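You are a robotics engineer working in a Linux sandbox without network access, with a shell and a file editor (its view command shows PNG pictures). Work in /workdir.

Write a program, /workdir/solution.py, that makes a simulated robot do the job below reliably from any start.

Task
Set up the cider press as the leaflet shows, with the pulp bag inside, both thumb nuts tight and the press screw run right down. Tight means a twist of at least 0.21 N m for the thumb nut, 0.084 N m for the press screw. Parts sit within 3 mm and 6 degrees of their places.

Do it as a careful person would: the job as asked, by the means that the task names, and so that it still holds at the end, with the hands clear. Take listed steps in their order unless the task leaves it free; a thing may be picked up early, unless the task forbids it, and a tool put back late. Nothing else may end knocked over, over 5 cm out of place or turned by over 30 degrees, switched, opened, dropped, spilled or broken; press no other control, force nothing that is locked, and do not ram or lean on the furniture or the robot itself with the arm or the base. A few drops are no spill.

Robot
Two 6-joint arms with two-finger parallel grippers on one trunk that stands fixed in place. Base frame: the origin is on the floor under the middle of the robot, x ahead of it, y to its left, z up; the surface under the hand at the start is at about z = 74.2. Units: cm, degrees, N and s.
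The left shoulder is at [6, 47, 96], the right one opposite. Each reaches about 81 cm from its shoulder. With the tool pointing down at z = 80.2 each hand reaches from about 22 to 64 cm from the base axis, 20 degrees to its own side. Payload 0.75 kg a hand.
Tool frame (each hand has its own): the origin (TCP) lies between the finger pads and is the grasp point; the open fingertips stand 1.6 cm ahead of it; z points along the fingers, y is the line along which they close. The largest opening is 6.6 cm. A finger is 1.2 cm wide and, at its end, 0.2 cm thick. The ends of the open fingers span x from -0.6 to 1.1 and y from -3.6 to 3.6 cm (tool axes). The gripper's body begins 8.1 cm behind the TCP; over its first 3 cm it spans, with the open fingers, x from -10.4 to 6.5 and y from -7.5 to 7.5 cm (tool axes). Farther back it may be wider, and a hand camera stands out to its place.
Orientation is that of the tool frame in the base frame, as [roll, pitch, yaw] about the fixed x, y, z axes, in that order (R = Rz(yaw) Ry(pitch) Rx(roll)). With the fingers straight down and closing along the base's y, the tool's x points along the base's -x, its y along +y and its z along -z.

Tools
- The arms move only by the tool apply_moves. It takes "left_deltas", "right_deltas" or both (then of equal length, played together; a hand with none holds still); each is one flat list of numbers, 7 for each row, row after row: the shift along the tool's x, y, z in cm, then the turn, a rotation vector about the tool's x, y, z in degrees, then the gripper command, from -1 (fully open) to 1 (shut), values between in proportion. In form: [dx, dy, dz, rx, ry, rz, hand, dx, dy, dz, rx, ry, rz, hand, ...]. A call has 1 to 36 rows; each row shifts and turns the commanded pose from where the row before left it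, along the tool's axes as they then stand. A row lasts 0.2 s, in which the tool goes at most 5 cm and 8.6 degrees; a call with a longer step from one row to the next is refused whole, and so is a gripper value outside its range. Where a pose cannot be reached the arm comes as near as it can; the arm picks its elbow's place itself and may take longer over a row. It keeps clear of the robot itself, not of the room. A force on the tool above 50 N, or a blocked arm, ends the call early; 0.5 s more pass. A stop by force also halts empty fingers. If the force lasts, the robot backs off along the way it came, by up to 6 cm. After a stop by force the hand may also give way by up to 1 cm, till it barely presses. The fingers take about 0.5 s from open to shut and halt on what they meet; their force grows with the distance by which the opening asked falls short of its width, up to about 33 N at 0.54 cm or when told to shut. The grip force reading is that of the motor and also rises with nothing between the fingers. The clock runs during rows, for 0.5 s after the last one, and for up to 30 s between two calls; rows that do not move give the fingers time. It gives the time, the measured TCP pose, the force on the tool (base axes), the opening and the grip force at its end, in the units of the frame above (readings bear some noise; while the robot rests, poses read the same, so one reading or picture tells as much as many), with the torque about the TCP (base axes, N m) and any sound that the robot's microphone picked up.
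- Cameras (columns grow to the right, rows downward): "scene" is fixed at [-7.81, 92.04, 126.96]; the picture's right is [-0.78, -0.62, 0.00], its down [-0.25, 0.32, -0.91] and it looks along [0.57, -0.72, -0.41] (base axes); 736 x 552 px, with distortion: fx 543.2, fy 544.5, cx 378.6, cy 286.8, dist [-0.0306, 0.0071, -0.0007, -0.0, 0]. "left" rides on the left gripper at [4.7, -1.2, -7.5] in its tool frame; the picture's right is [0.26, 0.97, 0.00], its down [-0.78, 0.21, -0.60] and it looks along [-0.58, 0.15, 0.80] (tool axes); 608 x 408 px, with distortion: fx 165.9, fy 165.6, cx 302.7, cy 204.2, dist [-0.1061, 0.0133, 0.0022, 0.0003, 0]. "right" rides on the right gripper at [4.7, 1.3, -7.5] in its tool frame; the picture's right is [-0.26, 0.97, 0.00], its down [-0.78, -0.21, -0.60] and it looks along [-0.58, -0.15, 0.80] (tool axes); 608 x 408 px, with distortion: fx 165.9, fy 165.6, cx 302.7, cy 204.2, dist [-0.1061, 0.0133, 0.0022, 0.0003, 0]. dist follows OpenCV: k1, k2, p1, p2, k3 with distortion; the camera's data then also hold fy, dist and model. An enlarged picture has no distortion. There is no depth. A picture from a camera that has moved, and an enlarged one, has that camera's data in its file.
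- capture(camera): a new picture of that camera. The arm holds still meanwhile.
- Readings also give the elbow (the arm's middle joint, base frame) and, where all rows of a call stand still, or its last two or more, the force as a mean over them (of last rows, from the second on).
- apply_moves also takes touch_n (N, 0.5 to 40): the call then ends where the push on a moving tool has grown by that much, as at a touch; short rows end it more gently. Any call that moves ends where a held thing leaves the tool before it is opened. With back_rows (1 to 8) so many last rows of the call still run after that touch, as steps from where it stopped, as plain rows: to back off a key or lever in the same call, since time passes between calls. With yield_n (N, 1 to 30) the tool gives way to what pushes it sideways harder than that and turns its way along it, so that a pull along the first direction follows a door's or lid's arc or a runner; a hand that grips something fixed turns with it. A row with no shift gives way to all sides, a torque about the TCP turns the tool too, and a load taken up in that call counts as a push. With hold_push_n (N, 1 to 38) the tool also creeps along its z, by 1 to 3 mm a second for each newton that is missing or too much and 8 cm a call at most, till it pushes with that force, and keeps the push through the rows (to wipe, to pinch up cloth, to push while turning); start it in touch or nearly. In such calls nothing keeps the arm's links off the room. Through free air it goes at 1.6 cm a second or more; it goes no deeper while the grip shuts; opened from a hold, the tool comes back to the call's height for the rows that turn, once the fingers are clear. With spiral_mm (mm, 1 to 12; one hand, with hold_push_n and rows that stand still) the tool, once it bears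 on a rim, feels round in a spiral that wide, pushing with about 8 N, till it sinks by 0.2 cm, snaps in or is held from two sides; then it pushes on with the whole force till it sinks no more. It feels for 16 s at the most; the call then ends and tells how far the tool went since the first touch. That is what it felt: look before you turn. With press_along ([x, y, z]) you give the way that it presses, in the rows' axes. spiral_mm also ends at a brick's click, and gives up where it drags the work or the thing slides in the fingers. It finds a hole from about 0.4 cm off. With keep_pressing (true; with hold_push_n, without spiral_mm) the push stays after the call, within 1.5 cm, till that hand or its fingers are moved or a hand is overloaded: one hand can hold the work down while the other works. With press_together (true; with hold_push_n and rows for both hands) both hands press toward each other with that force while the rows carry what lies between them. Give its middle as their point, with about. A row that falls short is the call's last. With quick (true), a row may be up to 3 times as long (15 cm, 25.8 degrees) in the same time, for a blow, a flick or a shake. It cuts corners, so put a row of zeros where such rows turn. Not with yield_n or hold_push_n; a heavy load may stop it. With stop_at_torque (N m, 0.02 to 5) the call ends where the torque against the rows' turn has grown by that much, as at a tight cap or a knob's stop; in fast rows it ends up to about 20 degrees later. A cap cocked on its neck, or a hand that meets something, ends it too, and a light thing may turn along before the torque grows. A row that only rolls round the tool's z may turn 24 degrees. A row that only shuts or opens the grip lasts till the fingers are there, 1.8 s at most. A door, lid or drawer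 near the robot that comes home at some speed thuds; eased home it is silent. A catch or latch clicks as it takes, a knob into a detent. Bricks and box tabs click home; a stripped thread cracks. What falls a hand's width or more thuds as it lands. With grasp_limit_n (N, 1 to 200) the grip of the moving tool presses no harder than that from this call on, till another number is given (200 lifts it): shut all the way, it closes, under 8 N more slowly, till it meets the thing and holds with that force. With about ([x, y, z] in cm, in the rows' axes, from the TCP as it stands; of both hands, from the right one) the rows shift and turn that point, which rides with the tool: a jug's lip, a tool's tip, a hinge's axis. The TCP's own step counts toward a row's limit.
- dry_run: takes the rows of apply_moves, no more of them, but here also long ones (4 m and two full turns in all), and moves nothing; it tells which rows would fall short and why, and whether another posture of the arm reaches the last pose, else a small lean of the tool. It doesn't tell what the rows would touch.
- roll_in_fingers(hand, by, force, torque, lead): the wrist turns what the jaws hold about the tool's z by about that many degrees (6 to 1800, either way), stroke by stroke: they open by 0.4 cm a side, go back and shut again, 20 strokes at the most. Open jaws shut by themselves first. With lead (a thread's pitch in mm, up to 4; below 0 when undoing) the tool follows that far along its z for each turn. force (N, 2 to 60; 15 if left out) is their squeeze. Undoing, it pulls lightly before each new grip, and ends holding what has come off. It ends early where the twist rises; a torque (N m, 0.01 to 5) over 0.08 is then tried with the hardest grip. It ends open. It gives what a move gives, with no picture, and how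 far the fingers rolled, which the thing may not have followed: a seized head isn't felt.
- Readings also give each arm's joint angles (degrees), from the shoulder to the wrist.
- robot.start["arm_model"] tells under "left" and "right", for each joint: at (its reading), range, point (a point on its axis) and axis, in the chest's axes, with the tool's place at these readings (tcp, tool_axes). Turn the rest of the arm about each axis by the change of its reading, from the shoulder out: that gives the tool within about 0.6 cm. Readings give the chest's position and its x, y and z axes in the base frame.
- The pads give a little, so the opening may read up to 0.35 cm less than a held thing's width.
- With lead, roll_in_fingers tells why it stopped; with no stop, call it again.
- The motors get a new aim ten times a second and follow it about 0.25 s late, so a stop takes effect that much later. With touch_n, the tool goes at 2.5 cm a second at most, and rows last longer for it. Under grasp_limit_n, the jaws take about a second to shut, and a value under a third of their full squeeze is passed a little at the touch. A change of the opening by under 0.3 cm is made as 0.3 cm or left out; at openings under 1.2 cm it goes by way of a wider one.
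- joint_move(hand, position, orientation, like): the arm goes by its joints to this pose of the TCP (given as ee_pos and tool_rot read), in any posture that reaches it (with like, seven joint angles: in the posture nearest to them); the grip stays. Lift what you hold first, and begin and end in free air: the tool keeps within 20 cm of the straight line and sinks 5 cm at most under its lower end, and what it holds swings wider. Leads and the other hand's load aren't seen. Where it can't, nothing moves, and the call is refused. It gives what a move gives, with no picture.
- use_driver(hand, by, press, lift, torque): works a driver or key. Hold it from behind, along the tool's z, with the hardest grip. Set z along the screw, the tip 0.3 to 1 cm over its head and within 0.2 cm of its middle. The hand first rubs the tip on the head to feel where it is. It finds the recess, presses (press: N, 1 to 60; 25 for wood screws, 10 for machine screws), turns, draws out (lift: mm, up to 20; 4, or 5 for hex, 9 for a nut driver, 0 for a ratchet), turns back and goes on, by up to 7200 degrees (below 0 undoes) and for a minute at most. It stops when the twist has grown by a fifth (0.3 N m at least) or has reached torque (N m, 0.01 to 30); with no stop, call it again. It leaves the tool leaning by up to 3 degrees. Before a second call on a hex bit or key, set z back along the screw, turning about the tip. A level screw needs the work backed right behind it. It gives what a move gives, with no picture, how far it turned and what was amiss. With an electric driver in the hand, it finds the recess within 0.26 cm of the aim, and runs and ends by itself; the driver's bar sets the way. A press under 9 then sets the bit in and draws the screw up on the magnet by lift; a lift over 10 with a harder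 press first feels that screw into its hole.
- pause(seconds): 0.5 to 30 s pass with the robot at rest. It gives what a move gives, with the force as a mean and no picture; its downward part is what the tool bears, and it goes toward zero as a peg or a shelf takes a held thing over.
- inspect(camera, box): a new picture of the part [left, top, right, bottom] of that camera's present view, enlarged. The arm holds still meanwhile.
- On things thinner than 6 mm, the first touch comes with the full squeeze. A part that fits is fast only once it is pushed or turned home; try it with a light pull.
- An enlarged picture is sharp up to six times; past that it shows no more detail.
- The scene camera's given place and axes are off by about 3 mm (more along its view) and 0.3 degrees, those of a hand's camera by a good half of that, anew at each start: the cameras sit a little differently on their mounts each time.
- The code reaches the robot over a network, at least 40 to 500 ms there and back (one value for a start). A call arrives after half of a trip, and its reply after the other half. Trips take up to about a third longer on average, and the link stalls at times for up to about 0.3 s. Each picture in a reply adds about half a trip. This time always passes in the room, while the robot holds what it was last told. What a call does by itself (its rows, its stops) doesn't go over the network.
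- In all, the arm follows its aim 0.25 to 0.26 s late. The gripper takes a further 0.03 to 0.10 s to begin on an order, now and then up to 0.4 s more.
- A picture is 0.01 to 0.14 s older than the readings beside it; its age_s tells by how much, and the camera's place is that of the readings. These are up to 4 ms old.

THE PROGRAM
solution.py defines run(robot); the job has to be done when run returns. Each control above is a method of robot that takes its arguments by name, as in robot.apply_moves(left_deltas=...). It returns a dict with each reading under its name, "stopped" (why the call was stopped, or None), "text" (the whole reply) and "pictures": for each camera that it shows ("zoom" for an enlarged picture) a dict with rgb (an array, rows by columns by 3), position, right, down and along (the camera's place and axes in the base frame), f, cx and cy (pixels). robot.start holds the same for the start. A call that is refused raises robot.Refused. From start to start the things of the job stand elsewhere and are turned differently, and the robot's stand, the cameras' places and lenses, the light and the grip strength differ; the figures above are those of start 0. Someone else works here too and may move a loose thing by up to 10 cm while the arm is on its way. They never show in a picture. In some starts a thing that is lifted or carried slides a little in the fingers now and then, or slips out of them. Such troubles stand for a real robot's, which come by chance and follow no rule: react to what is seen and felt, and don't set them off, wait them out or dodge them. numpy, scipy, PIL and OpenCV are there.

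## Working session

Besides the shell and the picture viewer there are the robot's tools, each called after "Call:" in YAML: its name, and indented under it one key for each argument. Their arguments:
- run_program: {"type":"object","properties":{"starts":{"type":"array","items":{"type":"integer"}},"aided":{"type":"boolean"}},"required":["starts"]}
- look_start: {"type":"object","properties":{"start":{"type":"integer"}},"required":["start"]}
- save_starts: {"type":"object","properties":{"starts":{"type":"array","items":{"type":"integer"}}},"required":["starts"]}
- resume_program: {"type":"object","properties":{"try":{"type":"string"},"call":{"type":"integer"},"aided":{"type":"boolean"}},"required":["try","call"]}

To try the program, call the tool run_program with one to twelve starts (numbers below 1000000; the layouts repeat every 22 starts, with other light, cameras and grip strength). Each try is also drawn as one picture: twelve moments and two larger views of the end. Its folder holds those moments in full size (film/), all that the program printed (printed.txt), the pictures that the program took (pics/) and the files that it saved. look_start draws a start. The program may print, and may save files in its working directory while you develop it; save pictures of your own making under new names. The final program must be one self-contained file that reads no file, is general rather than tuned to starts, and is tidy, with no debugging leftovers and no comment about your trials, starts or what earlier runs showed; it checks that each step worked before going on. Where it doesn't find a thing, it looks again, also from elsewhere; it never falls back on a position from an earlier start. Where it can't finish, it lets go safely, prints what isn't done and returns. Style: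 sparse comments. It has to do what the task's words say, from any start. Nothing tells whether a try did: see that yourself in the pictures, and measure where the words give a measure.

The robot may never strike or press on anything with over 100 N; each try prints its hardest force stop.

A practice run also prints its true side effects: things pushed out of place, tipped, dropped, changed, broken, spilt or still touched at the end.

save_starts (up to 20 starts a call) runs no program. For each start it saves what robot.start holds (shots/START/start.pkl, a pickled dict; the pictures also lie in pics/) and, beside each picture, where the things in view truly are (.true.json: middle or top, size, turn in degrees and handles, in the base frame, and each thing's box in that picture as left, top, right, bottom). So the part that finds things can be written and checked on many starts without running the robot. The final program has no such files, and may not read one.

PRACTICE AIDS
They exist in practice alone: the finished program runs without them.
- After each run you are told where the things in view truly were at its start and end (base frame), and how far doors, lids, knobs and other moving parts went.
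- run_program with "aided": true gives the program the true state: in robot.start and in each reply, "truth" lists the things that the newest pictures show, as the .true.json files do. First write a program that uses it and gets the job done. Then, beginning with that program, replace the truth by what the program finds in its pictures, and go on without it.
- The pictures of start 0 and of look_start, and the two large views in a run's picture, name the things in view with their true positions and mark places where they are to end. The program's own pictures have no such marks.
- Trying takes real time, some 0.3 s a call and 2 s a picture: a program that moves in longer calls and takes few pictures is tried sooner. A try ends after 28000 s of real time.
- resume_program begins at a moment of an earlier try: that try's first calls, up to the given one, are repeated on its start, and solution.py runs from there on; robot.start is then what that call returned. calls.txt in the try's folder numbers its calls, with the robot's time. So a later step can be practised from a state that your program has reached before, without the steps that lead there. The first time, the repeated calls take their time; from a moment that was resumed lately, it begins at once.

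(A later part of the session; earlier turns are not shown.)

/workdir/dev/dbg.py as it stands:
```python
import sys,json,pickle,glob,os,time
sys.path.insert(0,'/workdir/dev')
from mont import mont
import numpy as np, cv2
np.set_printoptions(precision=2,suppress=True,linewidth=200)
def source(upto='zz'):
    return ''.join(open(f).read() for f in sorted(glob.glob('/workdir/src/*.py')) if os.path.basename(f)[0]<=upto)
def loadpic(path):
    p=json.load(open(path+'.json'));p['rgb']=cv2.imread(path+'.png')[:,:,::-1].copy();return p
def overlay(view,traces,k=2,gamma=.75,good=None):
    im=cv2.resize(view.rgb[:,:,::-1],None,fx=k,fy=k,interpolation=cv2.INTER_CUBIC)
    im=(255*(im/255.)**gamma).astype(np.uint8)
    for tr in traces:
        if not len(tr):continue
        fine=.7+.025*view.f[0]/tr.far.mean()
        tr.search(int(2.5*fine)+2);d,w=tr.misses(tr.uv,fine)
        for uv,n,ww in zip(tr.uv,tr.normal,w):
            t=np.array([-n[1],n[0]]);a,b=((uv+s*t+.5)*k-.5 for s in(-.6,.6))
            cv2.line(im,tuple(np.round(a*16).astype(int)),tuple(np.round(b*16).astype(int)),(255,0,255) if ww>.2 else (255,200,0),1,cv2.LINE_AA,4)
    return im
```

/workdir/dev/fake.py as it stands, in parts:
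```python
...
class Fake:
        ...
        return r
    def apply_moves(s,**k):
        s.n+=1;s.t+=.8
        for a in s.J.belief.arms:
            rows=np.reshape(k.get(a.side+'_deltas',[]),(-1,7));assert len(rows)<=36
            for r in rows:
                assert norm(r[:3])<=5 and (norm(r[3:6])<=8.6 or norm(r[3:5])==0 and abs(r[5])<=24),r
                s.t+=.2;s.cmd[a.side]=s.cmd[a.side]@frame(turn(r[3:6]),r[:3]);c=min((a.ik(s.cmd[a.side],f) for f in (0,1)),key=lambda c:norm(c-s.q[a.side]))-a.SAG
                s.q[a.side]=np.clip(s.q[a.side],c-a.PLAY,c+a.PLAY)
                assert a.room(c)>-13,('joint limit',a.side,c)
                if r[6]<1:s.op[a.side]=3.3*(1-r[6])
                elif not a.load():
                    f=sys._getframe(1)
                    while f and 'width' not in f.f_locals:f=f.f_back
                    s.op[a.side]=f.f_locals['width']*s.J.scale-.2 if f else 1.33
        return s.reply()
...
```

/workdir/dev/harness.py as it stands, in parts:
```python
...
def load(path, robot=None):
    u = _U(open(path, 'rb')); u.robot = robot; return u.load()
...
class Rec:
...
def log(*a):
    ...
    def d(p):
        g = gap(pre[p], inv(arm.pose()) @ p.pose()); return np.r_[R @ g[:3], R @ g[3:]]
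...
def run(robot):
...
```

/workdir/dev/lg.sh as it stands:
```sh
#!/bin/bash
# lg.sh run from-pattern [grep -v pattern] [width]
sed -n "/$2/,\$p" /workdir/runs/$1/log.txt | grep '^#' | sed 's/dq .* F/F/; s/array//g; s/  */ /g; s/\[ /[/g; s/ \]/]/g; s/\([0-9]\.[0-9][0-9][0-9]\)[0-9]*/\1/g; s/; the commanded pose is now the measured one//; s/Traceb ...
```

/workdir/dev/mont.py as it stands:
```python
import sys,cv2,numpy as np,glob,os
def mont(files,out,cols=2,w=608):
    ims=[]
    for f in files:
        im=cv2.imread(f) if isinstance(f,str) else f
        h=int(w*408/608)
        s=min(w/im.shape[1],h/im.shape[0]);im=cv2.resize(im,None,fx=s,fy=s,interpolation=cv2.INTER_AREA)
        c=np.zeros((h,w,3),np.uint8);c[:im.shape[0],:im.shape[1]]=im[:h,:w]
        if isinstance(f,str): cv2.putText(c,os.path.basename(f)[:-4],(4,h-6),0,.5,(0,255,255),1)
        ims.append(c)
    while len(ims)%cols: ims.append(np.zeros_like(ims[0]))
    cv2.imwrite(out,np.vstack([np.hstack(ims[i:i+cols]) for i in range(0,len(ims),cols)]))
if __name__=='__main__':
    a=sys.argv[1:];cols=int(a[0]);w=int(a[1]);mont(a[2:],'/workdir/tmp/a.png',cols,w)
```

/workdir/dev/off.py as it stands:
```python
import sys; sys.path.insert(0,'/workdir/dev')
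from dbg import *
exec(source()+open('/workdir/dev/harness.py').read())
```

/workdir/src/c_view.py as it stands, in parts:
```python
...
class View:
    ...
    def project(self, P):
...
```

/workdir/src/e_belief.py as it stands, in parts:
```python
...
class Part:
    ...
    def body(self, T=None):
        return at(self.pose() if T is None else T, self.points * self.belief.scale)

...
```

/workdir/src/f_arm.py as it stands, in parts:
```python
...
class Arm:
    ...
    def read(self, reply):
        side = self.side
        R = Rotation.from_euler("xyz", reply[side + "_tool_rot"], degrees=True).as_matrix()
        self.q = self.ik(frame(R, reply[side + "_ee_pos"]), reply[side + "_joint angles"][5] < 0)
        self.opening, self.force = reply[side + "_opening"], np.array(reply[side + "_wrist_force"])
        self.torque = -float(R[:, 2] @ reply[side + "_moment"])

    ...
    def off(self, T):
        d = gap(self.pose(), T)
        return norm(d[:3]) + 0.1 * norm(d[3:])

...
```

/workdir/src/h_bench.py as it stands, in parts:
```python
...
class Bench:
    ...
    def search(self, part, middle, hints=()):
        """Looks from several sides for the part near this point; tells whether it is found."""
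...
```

View /workdir/tmp/a.png

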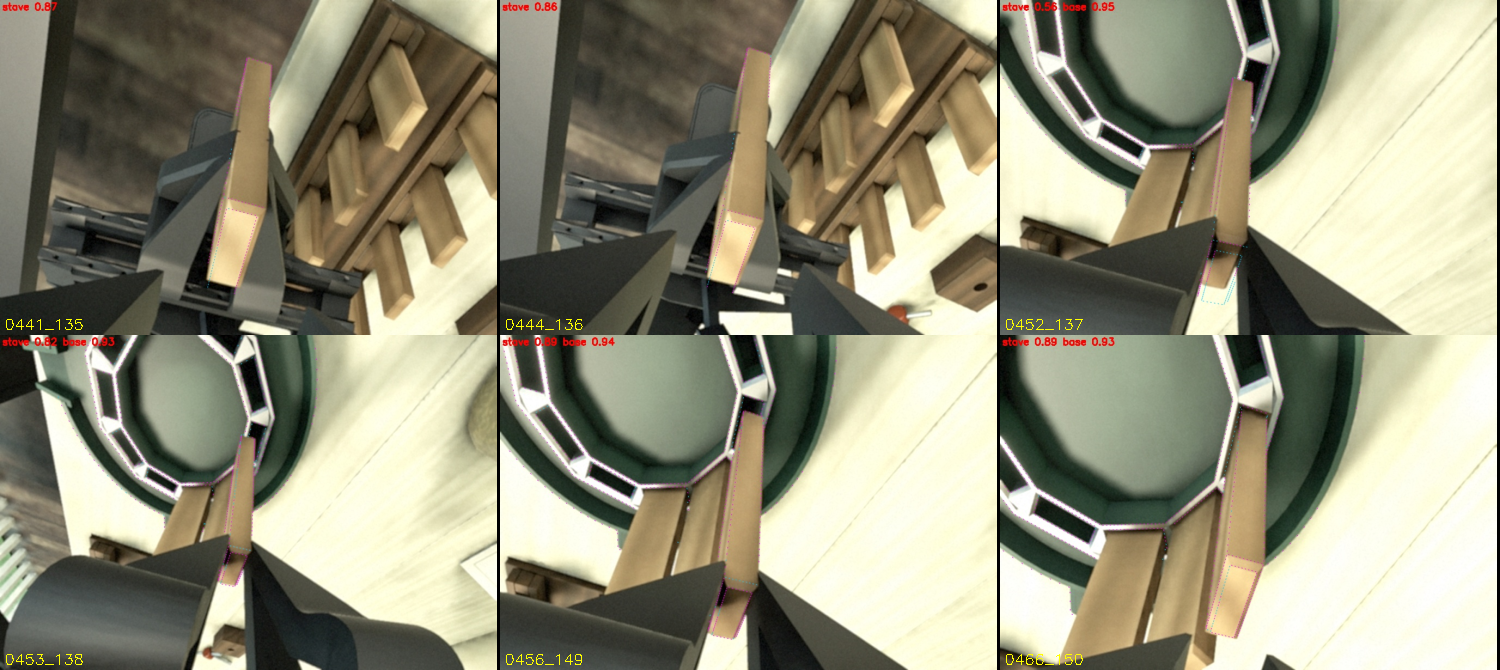

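```bash
cd /workdir && cat > dev/st.py <<'EOF'
"""Per-stave summary of a run."""
import re,sys,glob
num=lambda s:[float(x) for x in re.findall(r'-?\d+\.?\d*(?:e-?\d+)?',s)]
for f in sorted(glob.glob('runs/%s*/log.txt'%sys.argv[1])):
    out=[];cur='';last=None
    for l in open(f):
        if ' ob ' in l and ' stave ' in l and 'TE' in l:
            m=re.search(r'ob \d+ (\w) f\d+ stave ([\d.]+) \[(.*?)\] TE\[(.*?)\] tilt (\d+)',l)
            if m:last=m
        elif 'grip stave' in l and last:cur+=' %s%s%+.1f'%(last[1].upper(),'f' if int(last[5])>90 else '',num(last[4])[2])
        elif 'lower stave' in l:cur+='.'
        elif 'seated stave' in l:cur+='(%.1f)'%num(l.split('stave')[1])[0]
        elif 'slid stave' in l:cur+='~'
        elif 'mounted stave False' in l:cur+='U'
        elif 'tap stave' in l:cur+='t%.1f/%.0f'%tuple(num(l.split('stave')[1])[::3])
        elif 'MISHAP' in l:cur+='!'
        elif 'STAGE' in l:
            if re.search(r'STAGE s\d',l):out.append(cur)
            cur=''
    print(f.split('/')[1],' |'.join(re.sub(r' R[+-][\d.]+','',o) for o in out))
EOF
python3 dev/st.py 021; python3 dev/st.py 018_start2
```

```text
021_start0  Lf+0.7.(1.0).(0.5)t0.3/0 | Lf+0.8.....(0.2) | Lf+0.9~.(0.1) | Lf+0.9~.(0.2) | Lf+0.9.....(0.3) | Lf+1.0.~.~.(0.8)....!.(0.1) Lf-0.0.(0.2) |! Lf+0.9..(0.4)Ut0.1/9 | Lf+0.8~....~..~.(0.7)!.(0.2) Lf-0.0.(0.2) | L+0.1...(0.2) | Lf+0.8.(0.6).(0.3)
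021_start1 ! Lf+0.7.(0.7).(0.7)t0.4/-0 | Lf+0.8.~~.(-0.3)Ut-0.4/2 |!.(0.0) Lf+0.7.(0.9).(0.7)t0.3/7 | Lf+0.8...(0.3) | Lf+0.6.(0.7).(1.0)t0.2/9 |!!.(-0.0)! L+0.0.(0.1) |!!!!
021_start11  Lf+0.7..(0.5)t0.2/8 | Lf-0.1 Lf-0.1..(0.3) | Lf+0.8.(0.9).(0.4) | Lf+0.7.(0.8).(0.4) | Lf+1.0.(-0.4) | Lf+0.7.~.(0.2) | Lf+0.7..(0.2) | Lf+0.7.(0.7).(0.4) | Lf+0.9~.(0.5)t0.1/4 | Lf+0.8~.....(0.5)t0.2/11
021_start3  Lf+0.6.(0.7).(0.3) | Lf+0.7.(0.8).(0.3) | Lf+0.7.(0.7).(0.3) | Lf+0.7.(1.1).(0.5)t0.1/7 | Lf+0.7..(0.5)t-0.0/6 | Lf+0.7.(1.0)~!! Lf-0.1.(0.1) L-0.1.(0.2) |!.(-0.1) Lf+0.7...(0.3) | Lf+0.7.(0.9).(0.5)t0.0/9 | Lf+0.8.(1.1).(1.0)t0.1/-1 | Lf+0.8..~~.~.~~.(1.8)~..!~.(-0.2) L-0.2.(-0.1) L-0.2.(0.2)
021_start4  Lf+0.8..~.(0.2) | Lf-0.2 Lf-0.2~..(0.3) | Lf+0.6.(0.7).(0.4) | Lf+0.8.(0.8).(0.6)t0.2/10 |~ Lf+1.2.(-0.8)Ut-0.6/2!!! L+0.0.(0.3) L-0.1.(0.2) | Lf+1.0.~.(0.3) | Lf+0.8~.(0.3) | Lf+0.9.(0.6).(0.3) | Lf+0.9.(1.1).(0.8)t0.3/0 | Lf+0.9..(0.5)t0.2/9
021_start5  Lf+0.8.(0.9).(0.7)t0.3/6 | Lf+0.8.(0.9).(0.6)t0.3/11 | Lf+0.8.(0.8).(0.3) | Lf+0.9..~.~~..(0.3) | Lf+0.9.(1.3).(0.4) | Lf+0.9~.~.(0.2) | Lf+1.0.(0.6).(0.3) | Lf+1.0.~.(0.2) |!.(-0.0) Lf+1.1....(0.4) | Lf+1.1.(0.8).(0.6)t0.1/9
021_start6 ! Lf+0.7.(0.5)t0.2/5 | Lf+0.8.......(0.1)Ut-0.5/1!!!!
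021_start9  Lf+0.8.(0.7).(0.3) | Lf+0.9..(0.4) | Lf+0.9....~.(0.2) | Lf+0.8.(1.1)..(0.6)t0.2/9 | Lf+0.9.(0.8).(0.4) | Lf+0.8.(1.3).(0.8)t0.2/10 | Lf+0.8.(0.6)t0.1/6 | Lf+0.9~~...(0.3) | Lf+0.9.(0.8).(0.3) | Lf+1.0..(0.9)..(0.4)
018_start2  L+0.0..(0.1) | L-0.1.(0.2) | L-0.0.(0.2) | L-0.0.(0.2) | L-0.0.(0.2) | L-0.0.(0.2) | L-0.1.(0.2) | L+0.0.(0.2) | L-0.1.(0.2) | L+0.0..(0.2)
```

```bash
cd /workdir && export OMP_NUM_THREADS=1 OPENBLAS_NUM_THREADS=1; ls runs/021_start*/tr_*stave*; cat > tmp/v1.py <<'EOF'
exec(open('/workdir/dev/off.py').read())
from mont import mont
ims=[]
def crop(view,P,m=25,k=4):
    uv=view.project(P);a=np.maximum(uv.min(0)-m,0).astype(int);b=(uv.max(0)+m).astype(int)
    return cv2.resize(view.rgb[a[1]:b[1],a[0]:b[0],::-1],None,fx=k,fy=k,interpolation=cv2.INTER_CUBIC)
for f in ['021_start0/ob/0441_135','021_start0/ob/0466_150']+[sorted(glob.glob('runs/021_start1/ob/06%02d*.pkl'%n))[0][5:-4] for n in range(0,22) if glob.glob('runs/021_start1/ob/06%02d*.pkl'%n)][:4]:
    s,arm,view,parts,a,k=load('runs/'+f+'.pkl');ims.append(crop(view,parts[0].body()));print(f)
mont(ims,'tmp/a.png',3,520)
EOF
python3 tmp/v1.py
```

```text
runs/021_start1/tr_0599_stave.pkl
runs/021_start3/tr_0555_stave.pkl
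runs/021_start4/tr_0648_stave.pkl
runs/021_start4/tr_0657_stave.pkl
runs/021_start6/tr_0348_stave.pkl
runs/021_start6/tr_0360_stave.pkl
021_start0/ob/0441_135
021_start0/ob/0466_150
021_start1/ob/0602_219
021_start1/ob/0605_220
021_start1/ob/0616_221
021_start1/ob/0619_222
```

View /workdir/tmp/a.png

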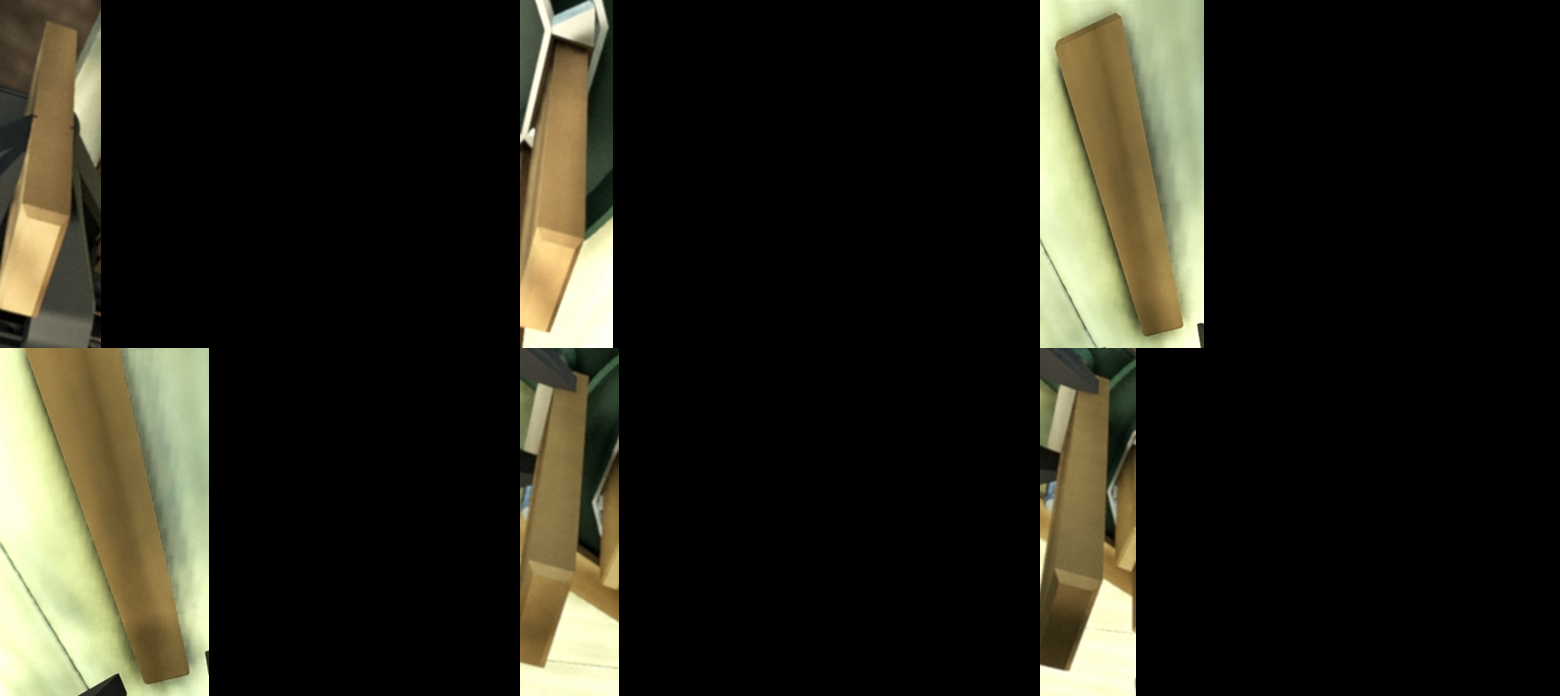

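```bash
cd /workdir && grep -E "thud|left the tool|blocked" runs/021_start*/log.txt | sed 's/; the commanded.*//; s/runs.021_//; s/.log.txt//; s/apply_moves//; s/stopped in row//; s/  */ /g' | cut -c1-130; dev/lg.sh 021_start5 'STAGE s9 ' ' mv \|close_in' 200 | head -24
```

```text
start0:#190 t328 ! 4 (left hand): the held thing left the tool
start0:#190 t328 mv l 4 [47.44 18.85 76.79] err [ 0.53 -0.2 -0.1 ] dq [ 1.22 -4.93 15.17 0.42 -2.14 -1.65] qerr [ 0.12 0.8 -1.4 0.
start0:#211 t362 ! 4 (left hand): the held thing left the tool
start0:#211 t362 mv l 4 [43.16 20.18 76.96] err [ 0.13 -0.01 0.03] dq [ 0.5 -3.7 12.7 -0.03 -0.73 -1.81] qerr [-0.01 -0.11 0.11 0.
start0:#232 t394 ! 4 (left hand): the held thing left the tool
start0:#232 t394 mv l 4 [38.49 21.89 77.35] err [ 0.03 -0.02 0.31] dq [-0.55 -3.35 11.93 0.05 -0.47 -2.78] qerr [-0.01 -0.65 0.41 
start0:#253 t426 ! 4 (left hand): the held thing left the tool
start0:#253 t426 mv l 4 [35.04 25.28 77.31] err [ 0.09 -0.11 0.16] dq [ 0.54 -2.59 10.98 0.1 0.33 -0.57] qerr [-0.07 -0.36 0.15 0.
start0:#275 t459 ! 1 (left hand): the held thing left the tool
start0:#275 t459 mv l 1 [34.04 25.51 78.76] err [-2.54 2.07 -0.59] dq [ 0. -0. -0. -0. 0. 0.] qerr [ 0.21 -0.98 3.5 -0.13 2.8 -1.6
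start0:#886 t1464 ! heard: thud, thud, thud
start0:#1103 t1817 ! 7 (left hand): the arm was blocked
start0:#1103 t1817 mv l 17 [63.57 31.83 88.74] err [ 19.71 12.54 -12.55] dq [-20.93 -39.1 39.97 0.15 -2.23 -1.01] qerr [ 21.06 38.
start0:#1104 t1819 ! 7 (left hand): the arm was blocked
start0:#1104 t1819 mv l 21 [61.18 32.53 88.71] err [ 35.18 -2.47 -19.46] dq [-15.38 -74.09 65.94 1.19 16.21 -35.18] qerr [ 15.49 7
start1:#588 t1163 ! right hand out of reach, approached as far as the arm can: row 32 (row 32: the arm can't take that pose from t
start1:#665 t1343 ! heard: thud, thud | 12 (right hand): the held thing left the tool
start1:#666 t1344 ! heard: thud
start11:#161 t288 ! 4 (left hand): the held thing left the tool
start11:#161 t288 mv l 4 [27.97 16.59 77.48] err [ 0.15 -0.18 0.16] dq [-3.66 -1.82 9.19 -1.23 -1.01 -2.14] qerr [ 0.02 -0.42 0.29
start11:#463 t797 ! heard: thud
start3:#545 t903 ! 26 (left hand): the held thing left the tool
start4:#203 t340 ! 1 (left hand): the held thing left the tool
start4:#203 t340 mv l 4 [38.41 7.58 79.32] err [ 2.13 -3.24 1.39] dq [ 1.23 -3.5 11.7 0.25 -2.8 2.01] qerr [ -0.47 3.6 -10.28 -0.1
start4:#224 t372 ! 1 (left hand): the held thing left the tool
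start4:#224 t372 mv l 4 [36.75 11.03 77.83] err [ 1.74 -2.94 0.22] dq [ 2.53 -2.97 12.06 0.15 -0.53 1.6 ] qerr [-0.74 4.4 -9.3 -0.
start4:#245 t401 ! 1 (left hand): the held thing left the tool
start4:#245 t401 mv l 4 [35.3 13.56 78.02] err [ 1.7 -2.98 0.37] dq [ 2.97 -2.67 11.66 0.31 -0.23 1.7 ] qerr [-0.89 3.86 -8.57 -0.
start4:#265 t431 ! 4 (left hand): the held thing left the tool
start4:#265 t431 mv l 4 [34.54 14.94 79.05] err [ 0.47 -0.41 1.04] dq [ 2.48 -3.87 10.58 0.29 -1.52 2.2 ] qerr [ 0.11 -1.26 -0.28 
start4:#286 t460 ! 1 (left hand): the held thing left the tool
start4:#286 t460 mv l 4 [33.5 16.8 79.07] err [ 1.97 -3.5 1.08] dq [ 2.92 -2.14 9.51 0.54 -1.66 3.4 ] qerr [-1.3 2.54 -7.92 -0.34 
start4:#307 t489 ! 1 (left hand): the held thing left the tool
start4:#307 t489 mv l 4 [32.41 19.17 78.87] err [ 2.03 -3.75 1.04] dq [ 4.2 -1.64 10.47 0.8 -0.01 2.7 ] qerr [-1.73 2.41 -7.78 -0.
start4:#328 t518 ! 3 (left hand): the held thing left the tool
start4:#328 t518 mv l 3 [28.4 21.84 78.42] err [ 0.1 -0.16 0.42] dq [ 1.66 -0.38 7.27 0.84 1.34 4.56] qerr [ 0.09 -0.77 0.11 -0.38
start4:#624 t1014 ! heard: thud | 1 (left hand): the force on the tool passed its limit at 65 N (the readings are from after the s
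start4:#1040 t1736 ! 6 (left hand): the arm was blocked
start4:#1040 t1736 mv l 16 [57.41 18.25 88.68] err [ 20.94 6.17 -15.18] dq [-19.41 -39.53 36.86 -1.22 0.69 3.35] qerr [ 19.46 39.5
start4:#1041 t1738 ! 5 (left hand): the arm was blocked
start4:#1041 t1738 mv l 22 [55.01 19.62 87.38] err [ 29.01 -15.38 -21.32] dq [ -0.53 -73.2 63.4 -2.81 16.36 -20.5 ] qerr [ 0.55 72
start4:#1043 t1743 ! 6 (left hand): the arm was blocked
start4:#1043 t1743 mv l 21 [52.83 20.51 92.67] err [ 26.83 -14.49 -16.03] dq [ -0.21 -73.78 71.35 -2.96 -2.67 -21.01] qerr [ 0.17 
start4:#1044 t1745 ! 5 (left hand): the arm was blocked
start4:#1044 t1745 mv l 16 [50.64 25.66 87.51] err [ 24.64 -9.34 -21.19] dq [ -0.17 -74.16 72.64 -2.84 -7.29 -21.08] qerr [ 4.29 7
start4:#1046 t1749 ! 5 (left hand): the arm was blocked
start4:#1046 t1749 mv l 16 [50.03 27.03 93.55] err [ 24.03 -7.97 -15.15] dq [ -4.24 -74.38 75.62 -2.49 -22.23 -21.73] qerr [ 5.47 
start4:#1047 t1751 ! 5 (left hand): the arm was blocked
start4:#1047 t1751 mv l 15 [49.59 27.9 92.51] err [ 23.59 -7.1 -16.18] dq [ -5.47 -73.67 70.3 -2.34 -21.57 -18.71] qerr [ 6.2 73. 
start6:#131 t262 ! 1 (left hand): the held thing left the tool
start6:#131 t262 mv l 3 [35.61 19.86 77.59] err [ 1.41 -1.49 0.73] dq [ 0.69 -0.85 5.61 0.19 -1.84 0.9 ] qerr [-0.18 1.27 -4.61 -0
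start9:#132 t245 ! 7 (left hand): the held thing left the tool
start9:#863 t1476 ! 6 (left hand): the arm was blocked
start9:#863 t1476 mv l 25 [52.78 23.08 86.38] err [ 16.49 13.65 -14.07] dq [-24.32 -20.83 10. 0.28 9.15 -12.05] qerr [24.34 20.9 -
start9:#864 t1478 ! 5 (left hand): the arm was blocked
start9:#864 t1478 mv l 13 [48.13 24.92 85.17] err [ 22.12 -10.08 -22.32] dq [ -4.15 -70.21 55.31 0.32 7.15 -43.71] qerr [ 3.41 65.
start9:#1144 t1970 ! 5 (right hand): the held thing left the tool
#808 t1474 STAGE s9 True cpu 87
#808 t1474 fetch hoop left -0.775 False
#811 t1486 ob 231 l f269 hoop 0.99 [0.15 -0.01 -0.05 -0. 0.27 -0.05] TE[-0.69 -0.32 0.05] tilt 0/0
#814 t1490 ob 232 l f229 hoop 0.98 [0.02 -0.01 -0.01 0.06 0. 0.01] TE[-0.67 -0.34 0.04] tilt 0/0
#817 t1494 grip hoop 1.57 1.664
#820 t1505 ob 233 l f214 hoop 0.97 [-0.01 0.25 0.07 -0.67 0.66 -0.81] TE[-0.76 -0.44 0.01] tilt 1/1 base 0.90 [0. -0.07 -0.03 -0.02 0.06 -0.13] TE[-0.62 -0.32 0.01] tilt 0/0
#823 t1509 ob 234 l f215 hoop 0.99 [0.01 0. 0. 0.09 0.06 0.15] TE[-0.69 -0.43 0.03] tilt 0/0 base 0.91 [0.01 0.01 -0.02 0. 0.1 -0.02] TE[-0.58 -0.33 0.] tilt 0/0
#831 t1521 lower hoop 0 1.084 1.644 [-0.12 0.05 -0.05 0.26 0.43 -0.3] [1.3 -1.6 1.4]
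#832 t1523 seated hoop 0.727 [-0.28 0.19 -0.1 0.89 0.93 0.25] [-1.5 1.2 15.9]
#834 t1525 ob 235 l f215 hoop 0.96 [-0.06 -0.03 0.17 -0.48 1.99 -0.3] TE[-0.69 -0.51 0.04] tilt 3/2 base 0.89 [-0.03 0.02 -0.01 0.06 0.16 -0.1] TE[-0.55 -0.34 0.01] tilt 0/0
#837 t1529 ob 236 l f214 hoop 0.96 [0. 0. 0.01 -0.6 0.2 0.08] TE[-0.64 -0.55 0.04] tilt 1/1 base 0.88 [-0. -0. -0.02 0.06 0.13 -0.05] TE[-0.51 -0.38 0.01] tilt 0/0
#845 t1541 lower hoop 1 1.038 1.644 [-0.35 -0.21 -0.04 0.25 0.37 -0.73] [0.2 -0.6 4.4]
#846 t1543 seated hoop 0.727 [-0.69 -0.09 -0.13 0.74 1.28 -0.67] [0.4 0.4 15.]
#849 t1547 ob 237 l f278 hoop 0.39 [-0.02 -0.01 0.01 -0. 0.08 0.03] TE[-1.36 -0.37 -0.86] tilt 8/0 base 0.72 [-0.04 -0.01 0.01 -0. 0.08 0.03] TE[-0.5 -0.38 0.01] tilt 0/0
#849 t1547 mounted hoop False 0.727 [0. 0. -0.] [0. 0. 57.3]
#853 t1555 tap hoop 0.071 [1.6 -2.1 10.5]
#854 t1558 STAGE hoop True cpu 91
#854 t1558 fetch bag left -0.065 False
#856 t1562 ob 238 l f455 bag 0.80 [0.1 -0.03 0.04 -0.03 -0.01 0.01] TE[-0.77 -0.25 0.48] tilt 0/0
#859 t1565 ob 239 l f403 bag 0.81 [0.02 -0.01 0.02 -0.05 -0.02 -0.03] TE[-0.77 -0.24 0.49] tilt 0/0
#863 t1571 grip bag 2.02 1.917
#866 t1579 ob 240 l f382 bag 0.80 [-0.07 -0.04 -0.13 -0.1 0.36 -0.62] TE[-0.81 -0.32 0.55] tilt 1/0 base 0.80 [0.15 0.1 0.07 0.01 -0.02 1.65] TE[-0.4 -0.33 0.06] tilt 0/0 hoop 0.81 [0.52 0.02 0.16 0.3
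#869 t1583 ob 241 l f378 bag 0.82 [-0.01 0.01 -0.04 0.11 0.1 -0.48] TE[-0.85 -0.28 0.49] tilt 1/0 base 0.72 [0. 0.01 0.02 -0. -0.02 0.12] TE[-0.41 -0.33 0.06] tilt 0/0 hoop 0.79 [0.03 0.01 0.04 0.16 -
#872 t1589 lower bag 0 10.931 11.839 [0.05 -0.06 -0. 0.08 0.17 -0.29] [0.9 0.3 -1.6]
```

```bash
cd /workdir && dev/lg.sh 021_start5 '#872 ' ' mv \|close_in' 400 | grep -v "^#\(898\|909\|918\|931\|935\|943\|947\) .* ob" | sed 's/\[[^]]*\] TE/TE/g' | cut -c1-200 | head -24; python3 dev/mont.py 3 500 runs/021_start5/ob/0823_234.jpg runs/021_start5/ob/0849_237.jpg runs/021_start5/ob/0869_241.jpg $(ls runs/021_start5/ob/087[3-9]*.jpg | head -1) $(ls runs/021_start5/ob/0898*.jpg | head -1) $(ls runs/021_start5/ob/0960*.jpg | head -1)
```

```text
#872 t1589 lower bag 0 10.931 11.839 [0.05 -0.06 -0. 0.08 0.17 -0.29] [0.9 0.3 -1.6]
#874 t1596 seated bag 0.176 [0.02 0.06 -0. -0.18 0.2 -0.14] [-2. 1.2 8.1]
#877 t1600 ob 242 l f485 bag 0.45 TE[-0.69 -0.31 0.38] tilt 0/0 base 0.22 TE[-0.41 -0.33 0.06] tilt 0/0
#877 t1600 mounted bag False 0.176 [0. 0. 0.] [0. 0. 57.3]
#881 t1607 tap bag -0.155 [-2. 1.7 12.]
#882 t1610 STAGE bag True cpu 93
#882 t1610 fetch plate left -0.436 False
#884 t1616 ob 243 l f426 plate 0.97 TE[-0.96 -0.3 0.27] tilt 0/1
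#887 t1619 ob 244 l f379 plate 0.89 TE[-0.92 -0.3 0.27] tilt 0/1
#891 t1626 grip plate 4.45 4.315
#894 t1634 ob 245 l f372 plate 0.85 TE[-0.74 -0.27 0.18] tilt 2/0 base 0.85 TE[-0.33 -0.27 0.11] tilt 0/0 hoop 0.71 TE[-0.98 -0.24 -0.62] tilt 9/1
#897 t1638 ob 246 l f353 plate 0.56 TE[-0.64 -0.31 0.26] tilt 8/1 base 0.81 TE[-0.34 -0.28 0.11] tilt 0/0 hoop 0.64 TE[-0.99 -0.05 -0.63] tilt 10/1
#898 t1638 slid plate 0.559 0.765 [0.25 -0.08 -0.35 2.54 8.09 -2.35]
#906 t1658 ! apply_moves stopped in row 7 (left hand): the force on the tool passed its limit at 50 N (the readings are from after the stop)
#906 t1658 lower plate 0 3.222 1.794 [-0.75 0.34 0.01 2.07 1.65 0.03] [-0.3 1.5 3.5]
#908 t1660 ob 258 l f312 plate 0.51 TE[-0.91 -0.14 0.1] tilt 9/4 base 0.69 TE[-0.37 -0.38 0.08] tilt 0/0 hoop 0.40 TE[-1. -0.35 -0.33] tilt 13/1
#909 t1660 slid plate 0.507 0.756 [0.18 -0.1 0.11 3.83 9.56 -2.72]
#917 t1677 ob 270 l f303 plate 0.55 TE[-0.78 -0.25 0.16] tilt 6/4 base 0.60 TE[-0.36 -0.43 0.04] tilt 0/0 hoop 0.49 TE[-0.8 -0.3 -0.38] tilt 13/1
#918 t1677 slid plate 0.549 0.836 [0.16 0.02 0.07 -2.41 7.83 -0.91]
#923 t1691 ! apply_moves stopped in row 4 (left hand): the force on the tool passed its limit at 50 N (the readings are from after the stop)
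#926 t1697 lower plate 1 1.211 1.794 [-0.12 0.03 0. -0.75 1.48 2.39] [-0.8 6.4 20.4]
#928 t1701 seated plate 1.122 [-0.51 0.22 0.02 0.46 2.63 2.6] [-4.1 9.4 29.7]
#930 t1703 ob 282 l f388 plate 0.54 TE[-0.76 -0.27 0.22] tilt 7/4 base 0.86 TE[-0.48 -0.52 0.1] tilt 0/0 hoop 0.46 TE[-0.73 -0.27 -0.75] tilt 9/1
#931 t1703 slid plate 0.536 0.606 [-0.29 0.28 0.05 -4.71 -4.09 6.13]
```

View /workdir/tmp/a.png

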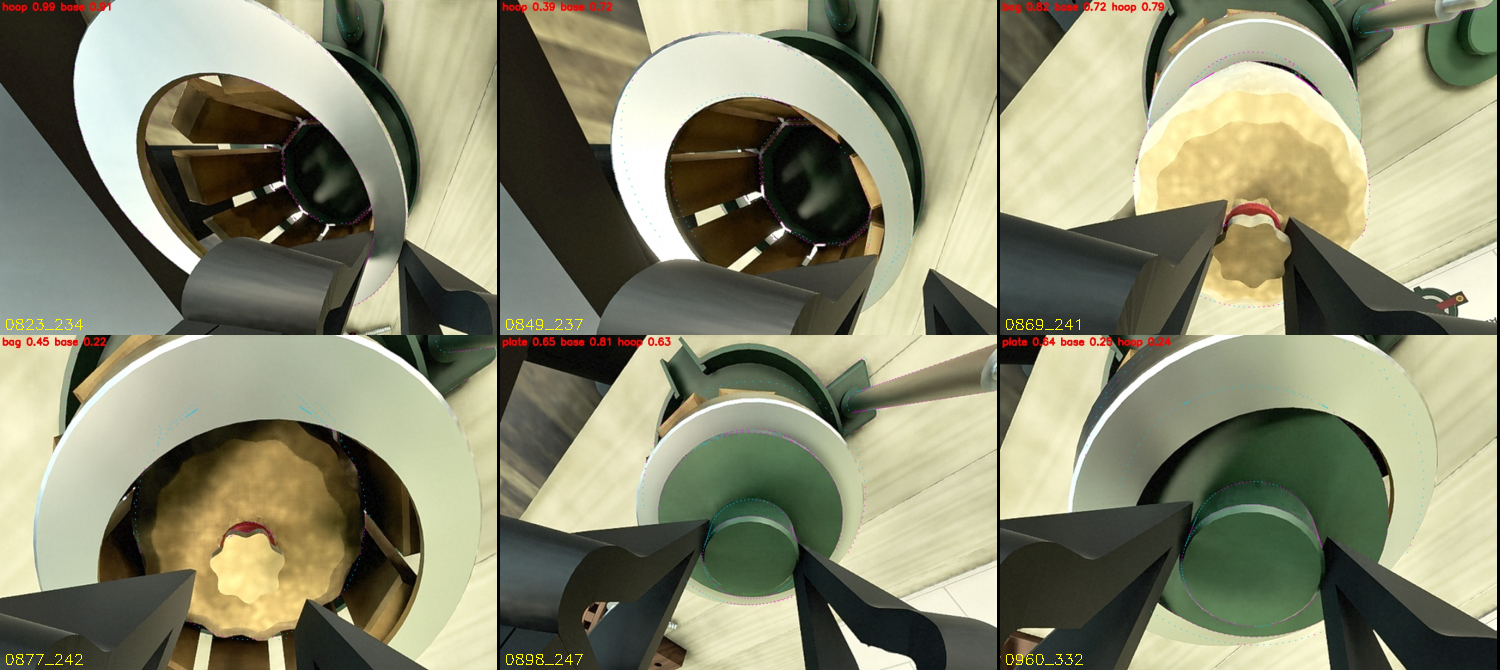

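```bash
cd /workdir && ls runs/021_start5 runs/021_start5/pics | head -70 | tr '\n' ' ' | cut -c1-900; echo; grep -h "mounted stave" -B1 runs/021_start5/log.txt | grep " ob " | sed 's/base.*//; s/  */ /g' | cut -c1-150; for n in 0 9 4 3; do echo "== $n"; grep -A3 "grip bag" runs/021_start$n/log.txt | sed 's/  */ /g; s/\[ /[/g; s/; the comm.*//' | tail -3 | grep mv | cut -c1-220; done; dev/lg.sh 021_start0 ' tow ' ' mv \| ob \|close_in\|lower\|seated\|grip' 170 | head -24;  dev/lg.sh 021_start4 ' tow ' ' mv \| ob \|close_in\|lower\|seated\|grip' 170 | head -16
```

```text
runs/021_start5: calls.txt cp_0034_cal.pkl cp_0079_kit.pkl cp_0182_tow.pkl cp_0241_s0.pkl cp_0299_s1.pkl cp_0349_s2.pkl cp_0429_s3.pkl cp_0484_s4.pkl cp_0540_s5.pkl cp_0590_s6.pkl cp_0648_s7.pkl cp_0753_s8.pkl cp_0808_s9.pkl cp_0854_hoop.pkl cp_0882_bag.pkl cp_1011_plate.pkl cp_1036_beam.pkl cp_1142_nut0.pkl cp_1238_nut1.pkl cp_1333_screw.pkl cp_1334_end.pkl film film.png log.txt mh_0664.pkl mh_0960.pkl moves.pkl ob pics printed.txt replies.txt solution.py tr_0969_base.pkl  runs/021_start5/pics: 000_left.json 000_left.png 000_right.json 000_right.png 000_scene.json 000_scene.png 003_left.json 003_left.png 006_zoom.json 006_zoom.png 008_zoom.json 008_zoom.png 011_zoom.json 011_zoom.png 013_zoom.json 013_zoom.png 016_zoom.json 016_zoom.png 018_zoom.json 018_zoom.png 021_zoom.json 021_zoom.png 026_zoom.json 026_zoom.png 029_zoom.json 029_zoom.png 031_zoom.json 031_zoom.png 034_zoom.json 034

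#236 t434 ob 87 l f536 stave 0.95 [0. 0.03 0.1 0.01 0.43 0.04] TE[-0.73 -0.24 0.03] tilt 180/0 
#294 t541 ob 97 l f541 stave 0.90 [ 0.04 0.01 0.13 -0.26 0.26 0.59] TE[-0.71 -0.21 0.05] tilt 180/0 
#349 t643 ob 107 l f525 stave 0.94 [ 0.04 -0.05 0.08 0.36 0.14 -0.13] TE[-0.77 -0.26 0.06] tilt 180/0 
#429 t776 ob 146 l f427 stave 0.93 [ 0.02 -0.01 0.11 0.31 0.41 -0.23] TE[-0.67 -0.22 0.07] tilt 180/0 
#484 t875 ob 156 l f525 stave 0.86 [ 0.07 0.01 0.12 0.01 0.4 -0.11] TE[-0.69 -0.22 0.11] tilt 180/0 
#540 t980 ob 180 l f517 stave 0.97 [-0.07 -0.02 0.16 0.15 -0.36 -0.31] TE[-0.74 -0.32 0.19] tilt 180/0 
#590 t1081 ob 190 l f538 stave 0.97 [-0.09 -0.03 0.12 0.3 -0.27 -0.34] TE[-0.69 -0.37 0.17] tilt 180/0 
#648 t1182 ob 201 l f548 stave 0.91 [ 0.04 -0.04 0.1 0.46 0.01 -0.06] TE[-0.76 -0.34 0.14] tilt 180/1 
#753 t1372 ob 220 l f482 stave 0.94 [ 0.01 -0.01 0.15 0.39 0.22 -0.42] TE[-0.71 -0.38 0.15] tilt 180/1 
#803 t1464 ob 230 l f560 stave 0.92 [ 0.03 -0.04 0.09 -0.02 0.21 -0. ] TE[-0.72 -0.35 0.09] tilt 180/0 
== 0
#1129 t1859 mv l 6 [49.82 55.01 88.41] err [-0.21 -0.02 -0.49] dq [0.02 -2.93 -2.54 0.02 5.47 -0.02] qerr [0.03 0.42 0.35 -0.02 -0.1 0.04] F [0. 0. -6.] 
#1130 t1866 mv l 29 [43.98 18.87 100.41] err [-0.13 -0.19 -0.73] dq [-46.29 -1.26 -23.57 0.03 23.83 12.76] qerr [-0.78 0.7 0.29 1.15 -0.14 -0.1 ] F [5. -3. -4.] 
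== 9
#887 t1514 mv l 6 [39.66 49.57 87.97] err [-0.22 0.13 -0.34] dq [-0.03 -4.18 -2.45 -0.04 6.64 0.04] qerr [0.22 0.22 0.5 0.05 -0.4 -0.25] F [0. 0. -8.] 
#888 t1521 mv l 31 [36.36 9.57 99.45] err [0.06 0.18 -1.07] dq [-55.69 19.29 -53.71 0.04 34.76 -3.68] qerr [-0.29 0.96 0.53 1.18 -0.03 -0.46] F [3. -5. -5.] 
== 4
#1072 t1784 mv l 6 [43.72 35. 89.71] err [-0.37 0.14 -0.73] dq [-0.01 -3.17 -2.81 -0.04 5.98 0.07] qerr [0.03 0.52 0.78 0. -0.3 0.19] F [1. -1. -9.] 
#1073 t1790 mv l 25 [36.29 11.72 104.89] err [-0.37 -0.17 1.07] dq [-31.02 7.31 -38.83 -0.51 30.71 -8.61] qerr [-0.69 -0.82 -0.77 0.47 0.64 -0.43] F [1. -1. 6.] 
== 3
#1071 t1764 mv l 6 [56.92 23.11 89.66] err [-0.16 0.08 -0.49] dq [0. -0.97 -4.88 0. 5.85 -0.01] qerr [0.03 0.54 -0.07 -0.07 0.43 -0.14] F [1. 0. -4.] 
#1073 t1773 mv l 37 [39.24 12.4 103.14] err [-0.04 -0.05 -0.08] dq [-20.98 -23.98 16.02 0.27 7.4 -146.57] qerr [-0.46 -0.23 0.52 0.91 -0.55 -0.45] F [3. -3. -1.] 
#122 t221 tow -129 22 [44.53 20.53 74.29] 90 [('left', 'beam', ([39.93, 50.])), ('left', 'plate', ([55. , 37.96]))]
#186 t323 rim 0.56
#187 t324 towed 0 12.0 0.247 [18.9 -14.2 -0.2] 0.53 [-0.27 0.36 0.82 2.13]
#188 t325 towed 1 13.484 0.750 [21.7 -16.7 -0.8] 0.5 [-0.33 0.75 1.52 2.48]
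#189 t327 towed 4 17.990 1.165 [26.8 -23. -4.2] 0.31 [-0.9 1.63 2.32 2.41]
#190 t328 ! apply_moves stopped in row 4 (left hand): the held thing left the tool
#190 t328 towed 7 24.981 -1.893 [0.6 0.1 0.5] 0.0 [1.66 -3.02 -3.74 -0.25]
#197 t339 base at [58.05 9.55 74.28] -86.463 -90.227 15.674
#197 t339 tow -129 19 [43.39 19.99 74.27] 90 []
#207 t356 rim 0.56
#208 t357 towed 0 12.0 0.358 [16.3 -11.1 6.6] 0.56 [-0.01 0.41 0.7 2.11]
#209 t358 towed 1 14.152 0.769 [24.4 -18.1 -5.4] 0.56 [-0.11 1.19 1.48 2.37]
#210 t360 towed 4 18.770 1.033 [28.8 -21.8 -5.7] 0.34 [-0.8 1.48 2.43 2.59]
#211 t362 ! apply_moves stopped in row 4 (left hand): the held thing left the tool
#211 t362 towed 7 24.972 -2.496 [-1.1 -0.3 -1.] 0.0 [1.47 -3.19 -3.88 0.24]
#218 t373 base at [54.38 12.21 74.28] -83.075 -86.463 11.758
#218 t373 tow -129 15 [42.52 19.65 74.27] 90 []
#228 t389 rim 0.59
#229 t390 towed 0 12.0 0.352 [18.1 -11.7 5.1] 0.56 [0.06 0.29 0.62 2.02]
#230 t391 towed 1 14.117 0.696 [24.1 -16. -5.8] 0.56 [-0.07 0.73 1.35 2.72]
#231 t392 towed 4 18.296 1.109 [27.8 -20.1 -2.8] 0.36 [-0.7 1.51 2.06 2.89]
#232 t394 ! apply_moves stopped in row 4 (left hand): the held thing left the tool
#232 t394 towed 7 24.955 -2.805 [1.7 -1.2 -0.2] 0.0 [1.09 -3.03 -3.98 0.76]
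#239 t404 base at [50.43 14.8 74.28] -79.948 -83.075 7.654
#139 t251 tow -129 21 [35.77 12.24 74.7] 90 [('left', 'beam', ([33.92, 39.01])), ('left', 'plate', ([53.01, 48.95]))]
#199 t337 rim 0.6
#200 t337 towed 0 12.0 0.128 [10.6 -14.4 0.2] 0.6 [0. 0.25 0.52 2.3]
#201 t338 towed 1 12.770 0.519 [13.5 -19.4 -2.7] 0.57 [-0.11 0.86 0.99 2.66]
#202 t340 towed 4 15.889 0.357 [0. 0. -1.1] 0.0 [-0.99 1.13 0.97 1.19]
#203 t340 ! apply_moves stopped in row 1 (left hand): the held thing left the tool
#203 t340 towed 7 18.036 1.895 [-0.1 -0.3 0.2] 0.0 [-0.24 -1.2 -0.81 -3.57]
#210 t350 base at [46.09 -1.46 74.7] -93.050 -99.427 16.789
#210 t350 tow -129 19 [35.81 12.86 74.66] 90 []
#220 t368 rim 0.6
#221 t368 towed 0 12.0 0.280 [8. -14.6 5.] 0.6 [-0.04 0.44 0.45 2.32]
#222 t369 towed 1 13.684 0.681 [14.4 -19.7 -4.6] 0.55 [-0.1 0.91 0.92 2.89]
#223 t371 towed 4 17.776 1.208 [19.7 -26.9 0.4] 0.34 [-1.21 2.29 2.27 2.48]
#224 t372 ! apply_moves stopped in row 1 (left hand): the held thing left the tool
#224 t372 towed 7 25.024 0.583 [-0.5 0.2 0.7] 0.0 [1.21 -3.68 -2.56 -4.06]
#231 t382 base at [44.43 0.68 74.66] -94.526 -100.963 14.034
```

```bash
cd /workdir && for n in 0 9 4 3 5 11; do echo "== $n"; grep -m1 -A14 "grip bag" runs/021_start$n/log.txt | sed 's/  */ /g; s/\[ /[/g; s/; the comm.*//' | grep " mv " | head -3| sed 's/ err \[[^]]*\]//' | cut -c1-190; done; for n in 1 3 5 6 9 11; do grep towed runs/021_start$n/log.txt | tr -d '[]' | awk '{printf "%s:%.0f/%.1f/F%.0f,%.0f/o%.2f/z%.1f ", $4,$5,$6,sqrt($7*$7+$8*$8),$9,$10,-$11}'; echo; done
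```

```text
== 0
#1102 t1815 mv l 6 [65.4 31.23 87.97] dq [0.03 -1.29 -4.27 0.07 5.56 -0.19] qerr [0.02 0.5 1.12 0.31 -0.45 -0.37] F [1. 0. -6.] 
#1103 t1817 mv l 17 [63.57 31.83 88.74] dq [-20.93 -39.1 39.97 0.15 -2.23 -1.01] qerr [21.06 38.94 -41.87 -0.06 10.03 0.8 ] F [1. -1. -3.] stopped in row 7 (left hand): the arm was blocked
#1104 t1819 mv l 21 [61.18 32.53 88.71] dq [-15.38 -74.09 65.94 1.19 16.21 -35.18] qerr [15.49 73.99 -66.07 -1.2 -8.86 34.8 ] F [2. -1. -3.] stopped in row 7 (left hand): the arm was blocked
== 9
#862 t1474 mv l 6 [54.61 22.21 86.58] dq [-0.02 -1.88 -3.31 -0.01 5.19 0.02] qerr [-0.01 1.65 0.27 -0.2 0.35 0.04] F [2. -1. -8.] 
#863 t1476 mv l 25 [52.78 23.08 86.38] dq [-24.32 -20.83 10. 0.28 9.15 -12.05] qerr [24.34 20.9 -9.42 -0.49 -4.09 12.05] F [1. 0. -6.] stopped in row 6 (left hand): the arm was blocked
#864 t1478 mv l 13 [48.13 24.92 85.17] dq [-4.15 -70.21 55.31 0.32 7.15 -43.71] qerr [3.41 65.68 -43.38 0.15 -6.95 34.75] F [-2. 1. -7.] stopped in row 5 (left hand): the arm was blocked
== 4
#1039 t1734 mv l 6 [59.29 17.15 88.67] dq [-0. -1.11 -4.62 -0.12 5.72 0.33] qerr [0.01 1.39 0.67 0.01 -0.17 0.06] F [1. -2. -10.] 
#1040 t1736 mv l 16 [57.41 18.25 88.68] dq [-19.41 -39.53 36.86 -1.22 0.69 3.35] qerr [19.46 39.51 -37.58 0.98 6.46 -3.18] F [1. -0. -6.] stopped in row 6 (left hand): the arm was blocked
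#1041 t1738 mv l 22 [55.01 19.62 87.38] dq [-0.53 -73.2 63.4 -2.81 16.36 -20.5 ] qerr [0.55 72.95 -60.68 2.7 -11.42 20.64] F [0. 0. -6.] stopped in row 5 (left hand): the arm was blocked
== 3
#170 t279 mv l 6 [57.81 17.8 89.48] dq [-0. -1.69 -3.69 -0.13 5.37 0.31] qerr [0.05 0.68 0.43 -0.21 -0.23 0.18] F [2. -1. -4.] 
#171 t281 mv l 6 [56.72 23. 88.67] dq [4.47 -8.04 15.75 -0.97 -8.75 4.19] qerr [0.07 0.39 -0.27 -0.38 0.36 0.53] F [2. 0. -2.] 
#173 t282 mv l 2 [56.71 23.03 88.43] dq [-0.18 0.02 0.06 0.8 -0.19 -1.27] qerr [-0.07 -0.02 0.39 0.09 -0.47 -0.01] F [1. 0. -1.] 
== 5
#864 t1574 mv l 6 [53.23 25. 88.46] dq [-0.02 -2.17 -3.04 -0.01 5.2 0.02] qerr [0.01 0.78 -0.13 -0.26 0.41 0.78] F [1. 0. -4.] 
#865 t1579 mv l 22 [34.85 11.03 101.81] dq [-26.16 -17.63 3.88 0.04 13.23 8.92] qerr [-0.5 -0.19 0.22 0.56 -0.12 -0.48] F [3. -4. -2.] 
#867 t1581 mv l 3 [35.33 11.4 101.67] dq [0.54 0.05 0.18 -0.1 -0.27 -1.71] qerr [0.29 -0.16 0.2 0.14 -0.11 0.06] F [3. -4. -1.] 
== 11
#823 t1404 mv l 6 [56.65 25.28 87.88] dq [0. -1.59 -3.8 -0. 5.39 0.01] qerr [0.16 1.27 0.21 -0.07 0.12 -0.06] F [2. -1. -8.] 
#824 t1408 mv l 17 [34.07 14.33 101.68] dq [-26.22 -32.72 27.84 0.18 3.4 5.74] qerr [-0.4 -0.13 0.42 0.87 -0.44 -0.24] F [2. -3. -4.] 
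#826 t1410 mv l 3 [34.17 14.37 101.53] dq [0.11 0.17 0.1 -1.11 -0.26 0.99] qerr [0.39 -0.17 0.22 -0.03 -0.33 -0.06] F [1. -1. -5.] 
0:12/-0.2/F13,1/o0.53/z-0.0 1:11/-0.1/F12,1/o0.53/z-0.0 4:10/0.4/F12,0/o0.53/z-0.1 7:13/0.7/F13,2/o0.53/z-0.1 10:17/0.8/F14,3/o0.53/z-0.1 13:22/0.3/F18,3/o0.53/z-0.1 16:24/0.0/F16,1/o0.56/z-0.1 
0:12/-0.3/F7,10/o0.44/z-0.1 1:10/-0.2/F9,2/o0.48/z-0.1 4:9/-0.3/F10,1/o0.54/z-0.1 7:8/-0.1/F7,3/o0.54/z0.0 10:7/-0.0/F8,2/o0.54/z0.1 13:7/0.0/F8,1/o0.51/z0.2 16:7/0.0/F8,2/o0.44/z0.5 19:7/0.3/F7,6/o0.37/z0.6 22:9/0.0/F8,5/o0.37/z0.6 23:9/0.0/F7,7/o0.37/z0.6 
0:12/0.0/F17,5/o0.58/z0.0 1:12/0.2/F17,-2/o0.58/z0.1 4:13/0.0/F17,-3/o0.54/z0.2 7:13/0.3/F18,-0/o0.45/z0.6 10:15/0.5/F17,4/o0.38/z0.8 12:18/0.5/F20,2/o0.35/z0.9 
0:12/0.3/F24,4/o0.51/z0.1 1:14/0.3/F20,-0/o0.51/z0.1 4:15/0.5/F23,-0/o0.43/z0.4 7:18/0.5/F26,0/o0.35/z0.7 10:21/0.5/F24,4/o0.32/z0.9 13:24/-1.0/F2,-2/o0.00/z0.4 15:18/-0.2/F1,1/o0.00/z-0.3 0:12/0.2/F18,5/o0.65/z0.1 1:13/0.6/F18,-4/o0.62/z0.1 4:16/1.4/F23,-1/o0.62/z0.2 5:25/0.7/F23,-0/o0.59/z0.2 
0:12/0.0/F16,6/o0.65/z0.1 1:12/0.1/F15,-1/o0.65/z0.1 4:13/0.0/F13,1/o0.65/z0.1 7:13/0.1/F13,-0/o0.65/z0.1 10:13/0.2/F17,-0/o0.61/z0.2 13:15/0.3/F15,0/o0.54/z0.5 16:17/0.3/F17,2/o0.50/z0.6 18:19/0.4/F17,5/o0.47/z0.7 
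0:12/0.1/F15,5/o0.57/z-0.1 1:13/0.1/F16,-3/o0.57/z-0.1 4:13/0.1/F17,-4/o0.53/z0.1 7:14/0.4/F16,1/o0.46/z0.4 10:16/0.6/F18,1/o0.38/z0.7 13:19/0.5/F19,5/o0.34/z0.9 16:22/-2.6/F1,2/o0.00/z-0.9 0:12/0.2/F17,6/o0.57/z0.0 1:13/0.2/F15,-2/o0.57/z0.1 4:14/0.2/F17,0/o0.53/z0.3 7:16/0.6/F17,5/o0.42/z0.6 8:20/0.5/F18,8/o0.38/z0.7 
```

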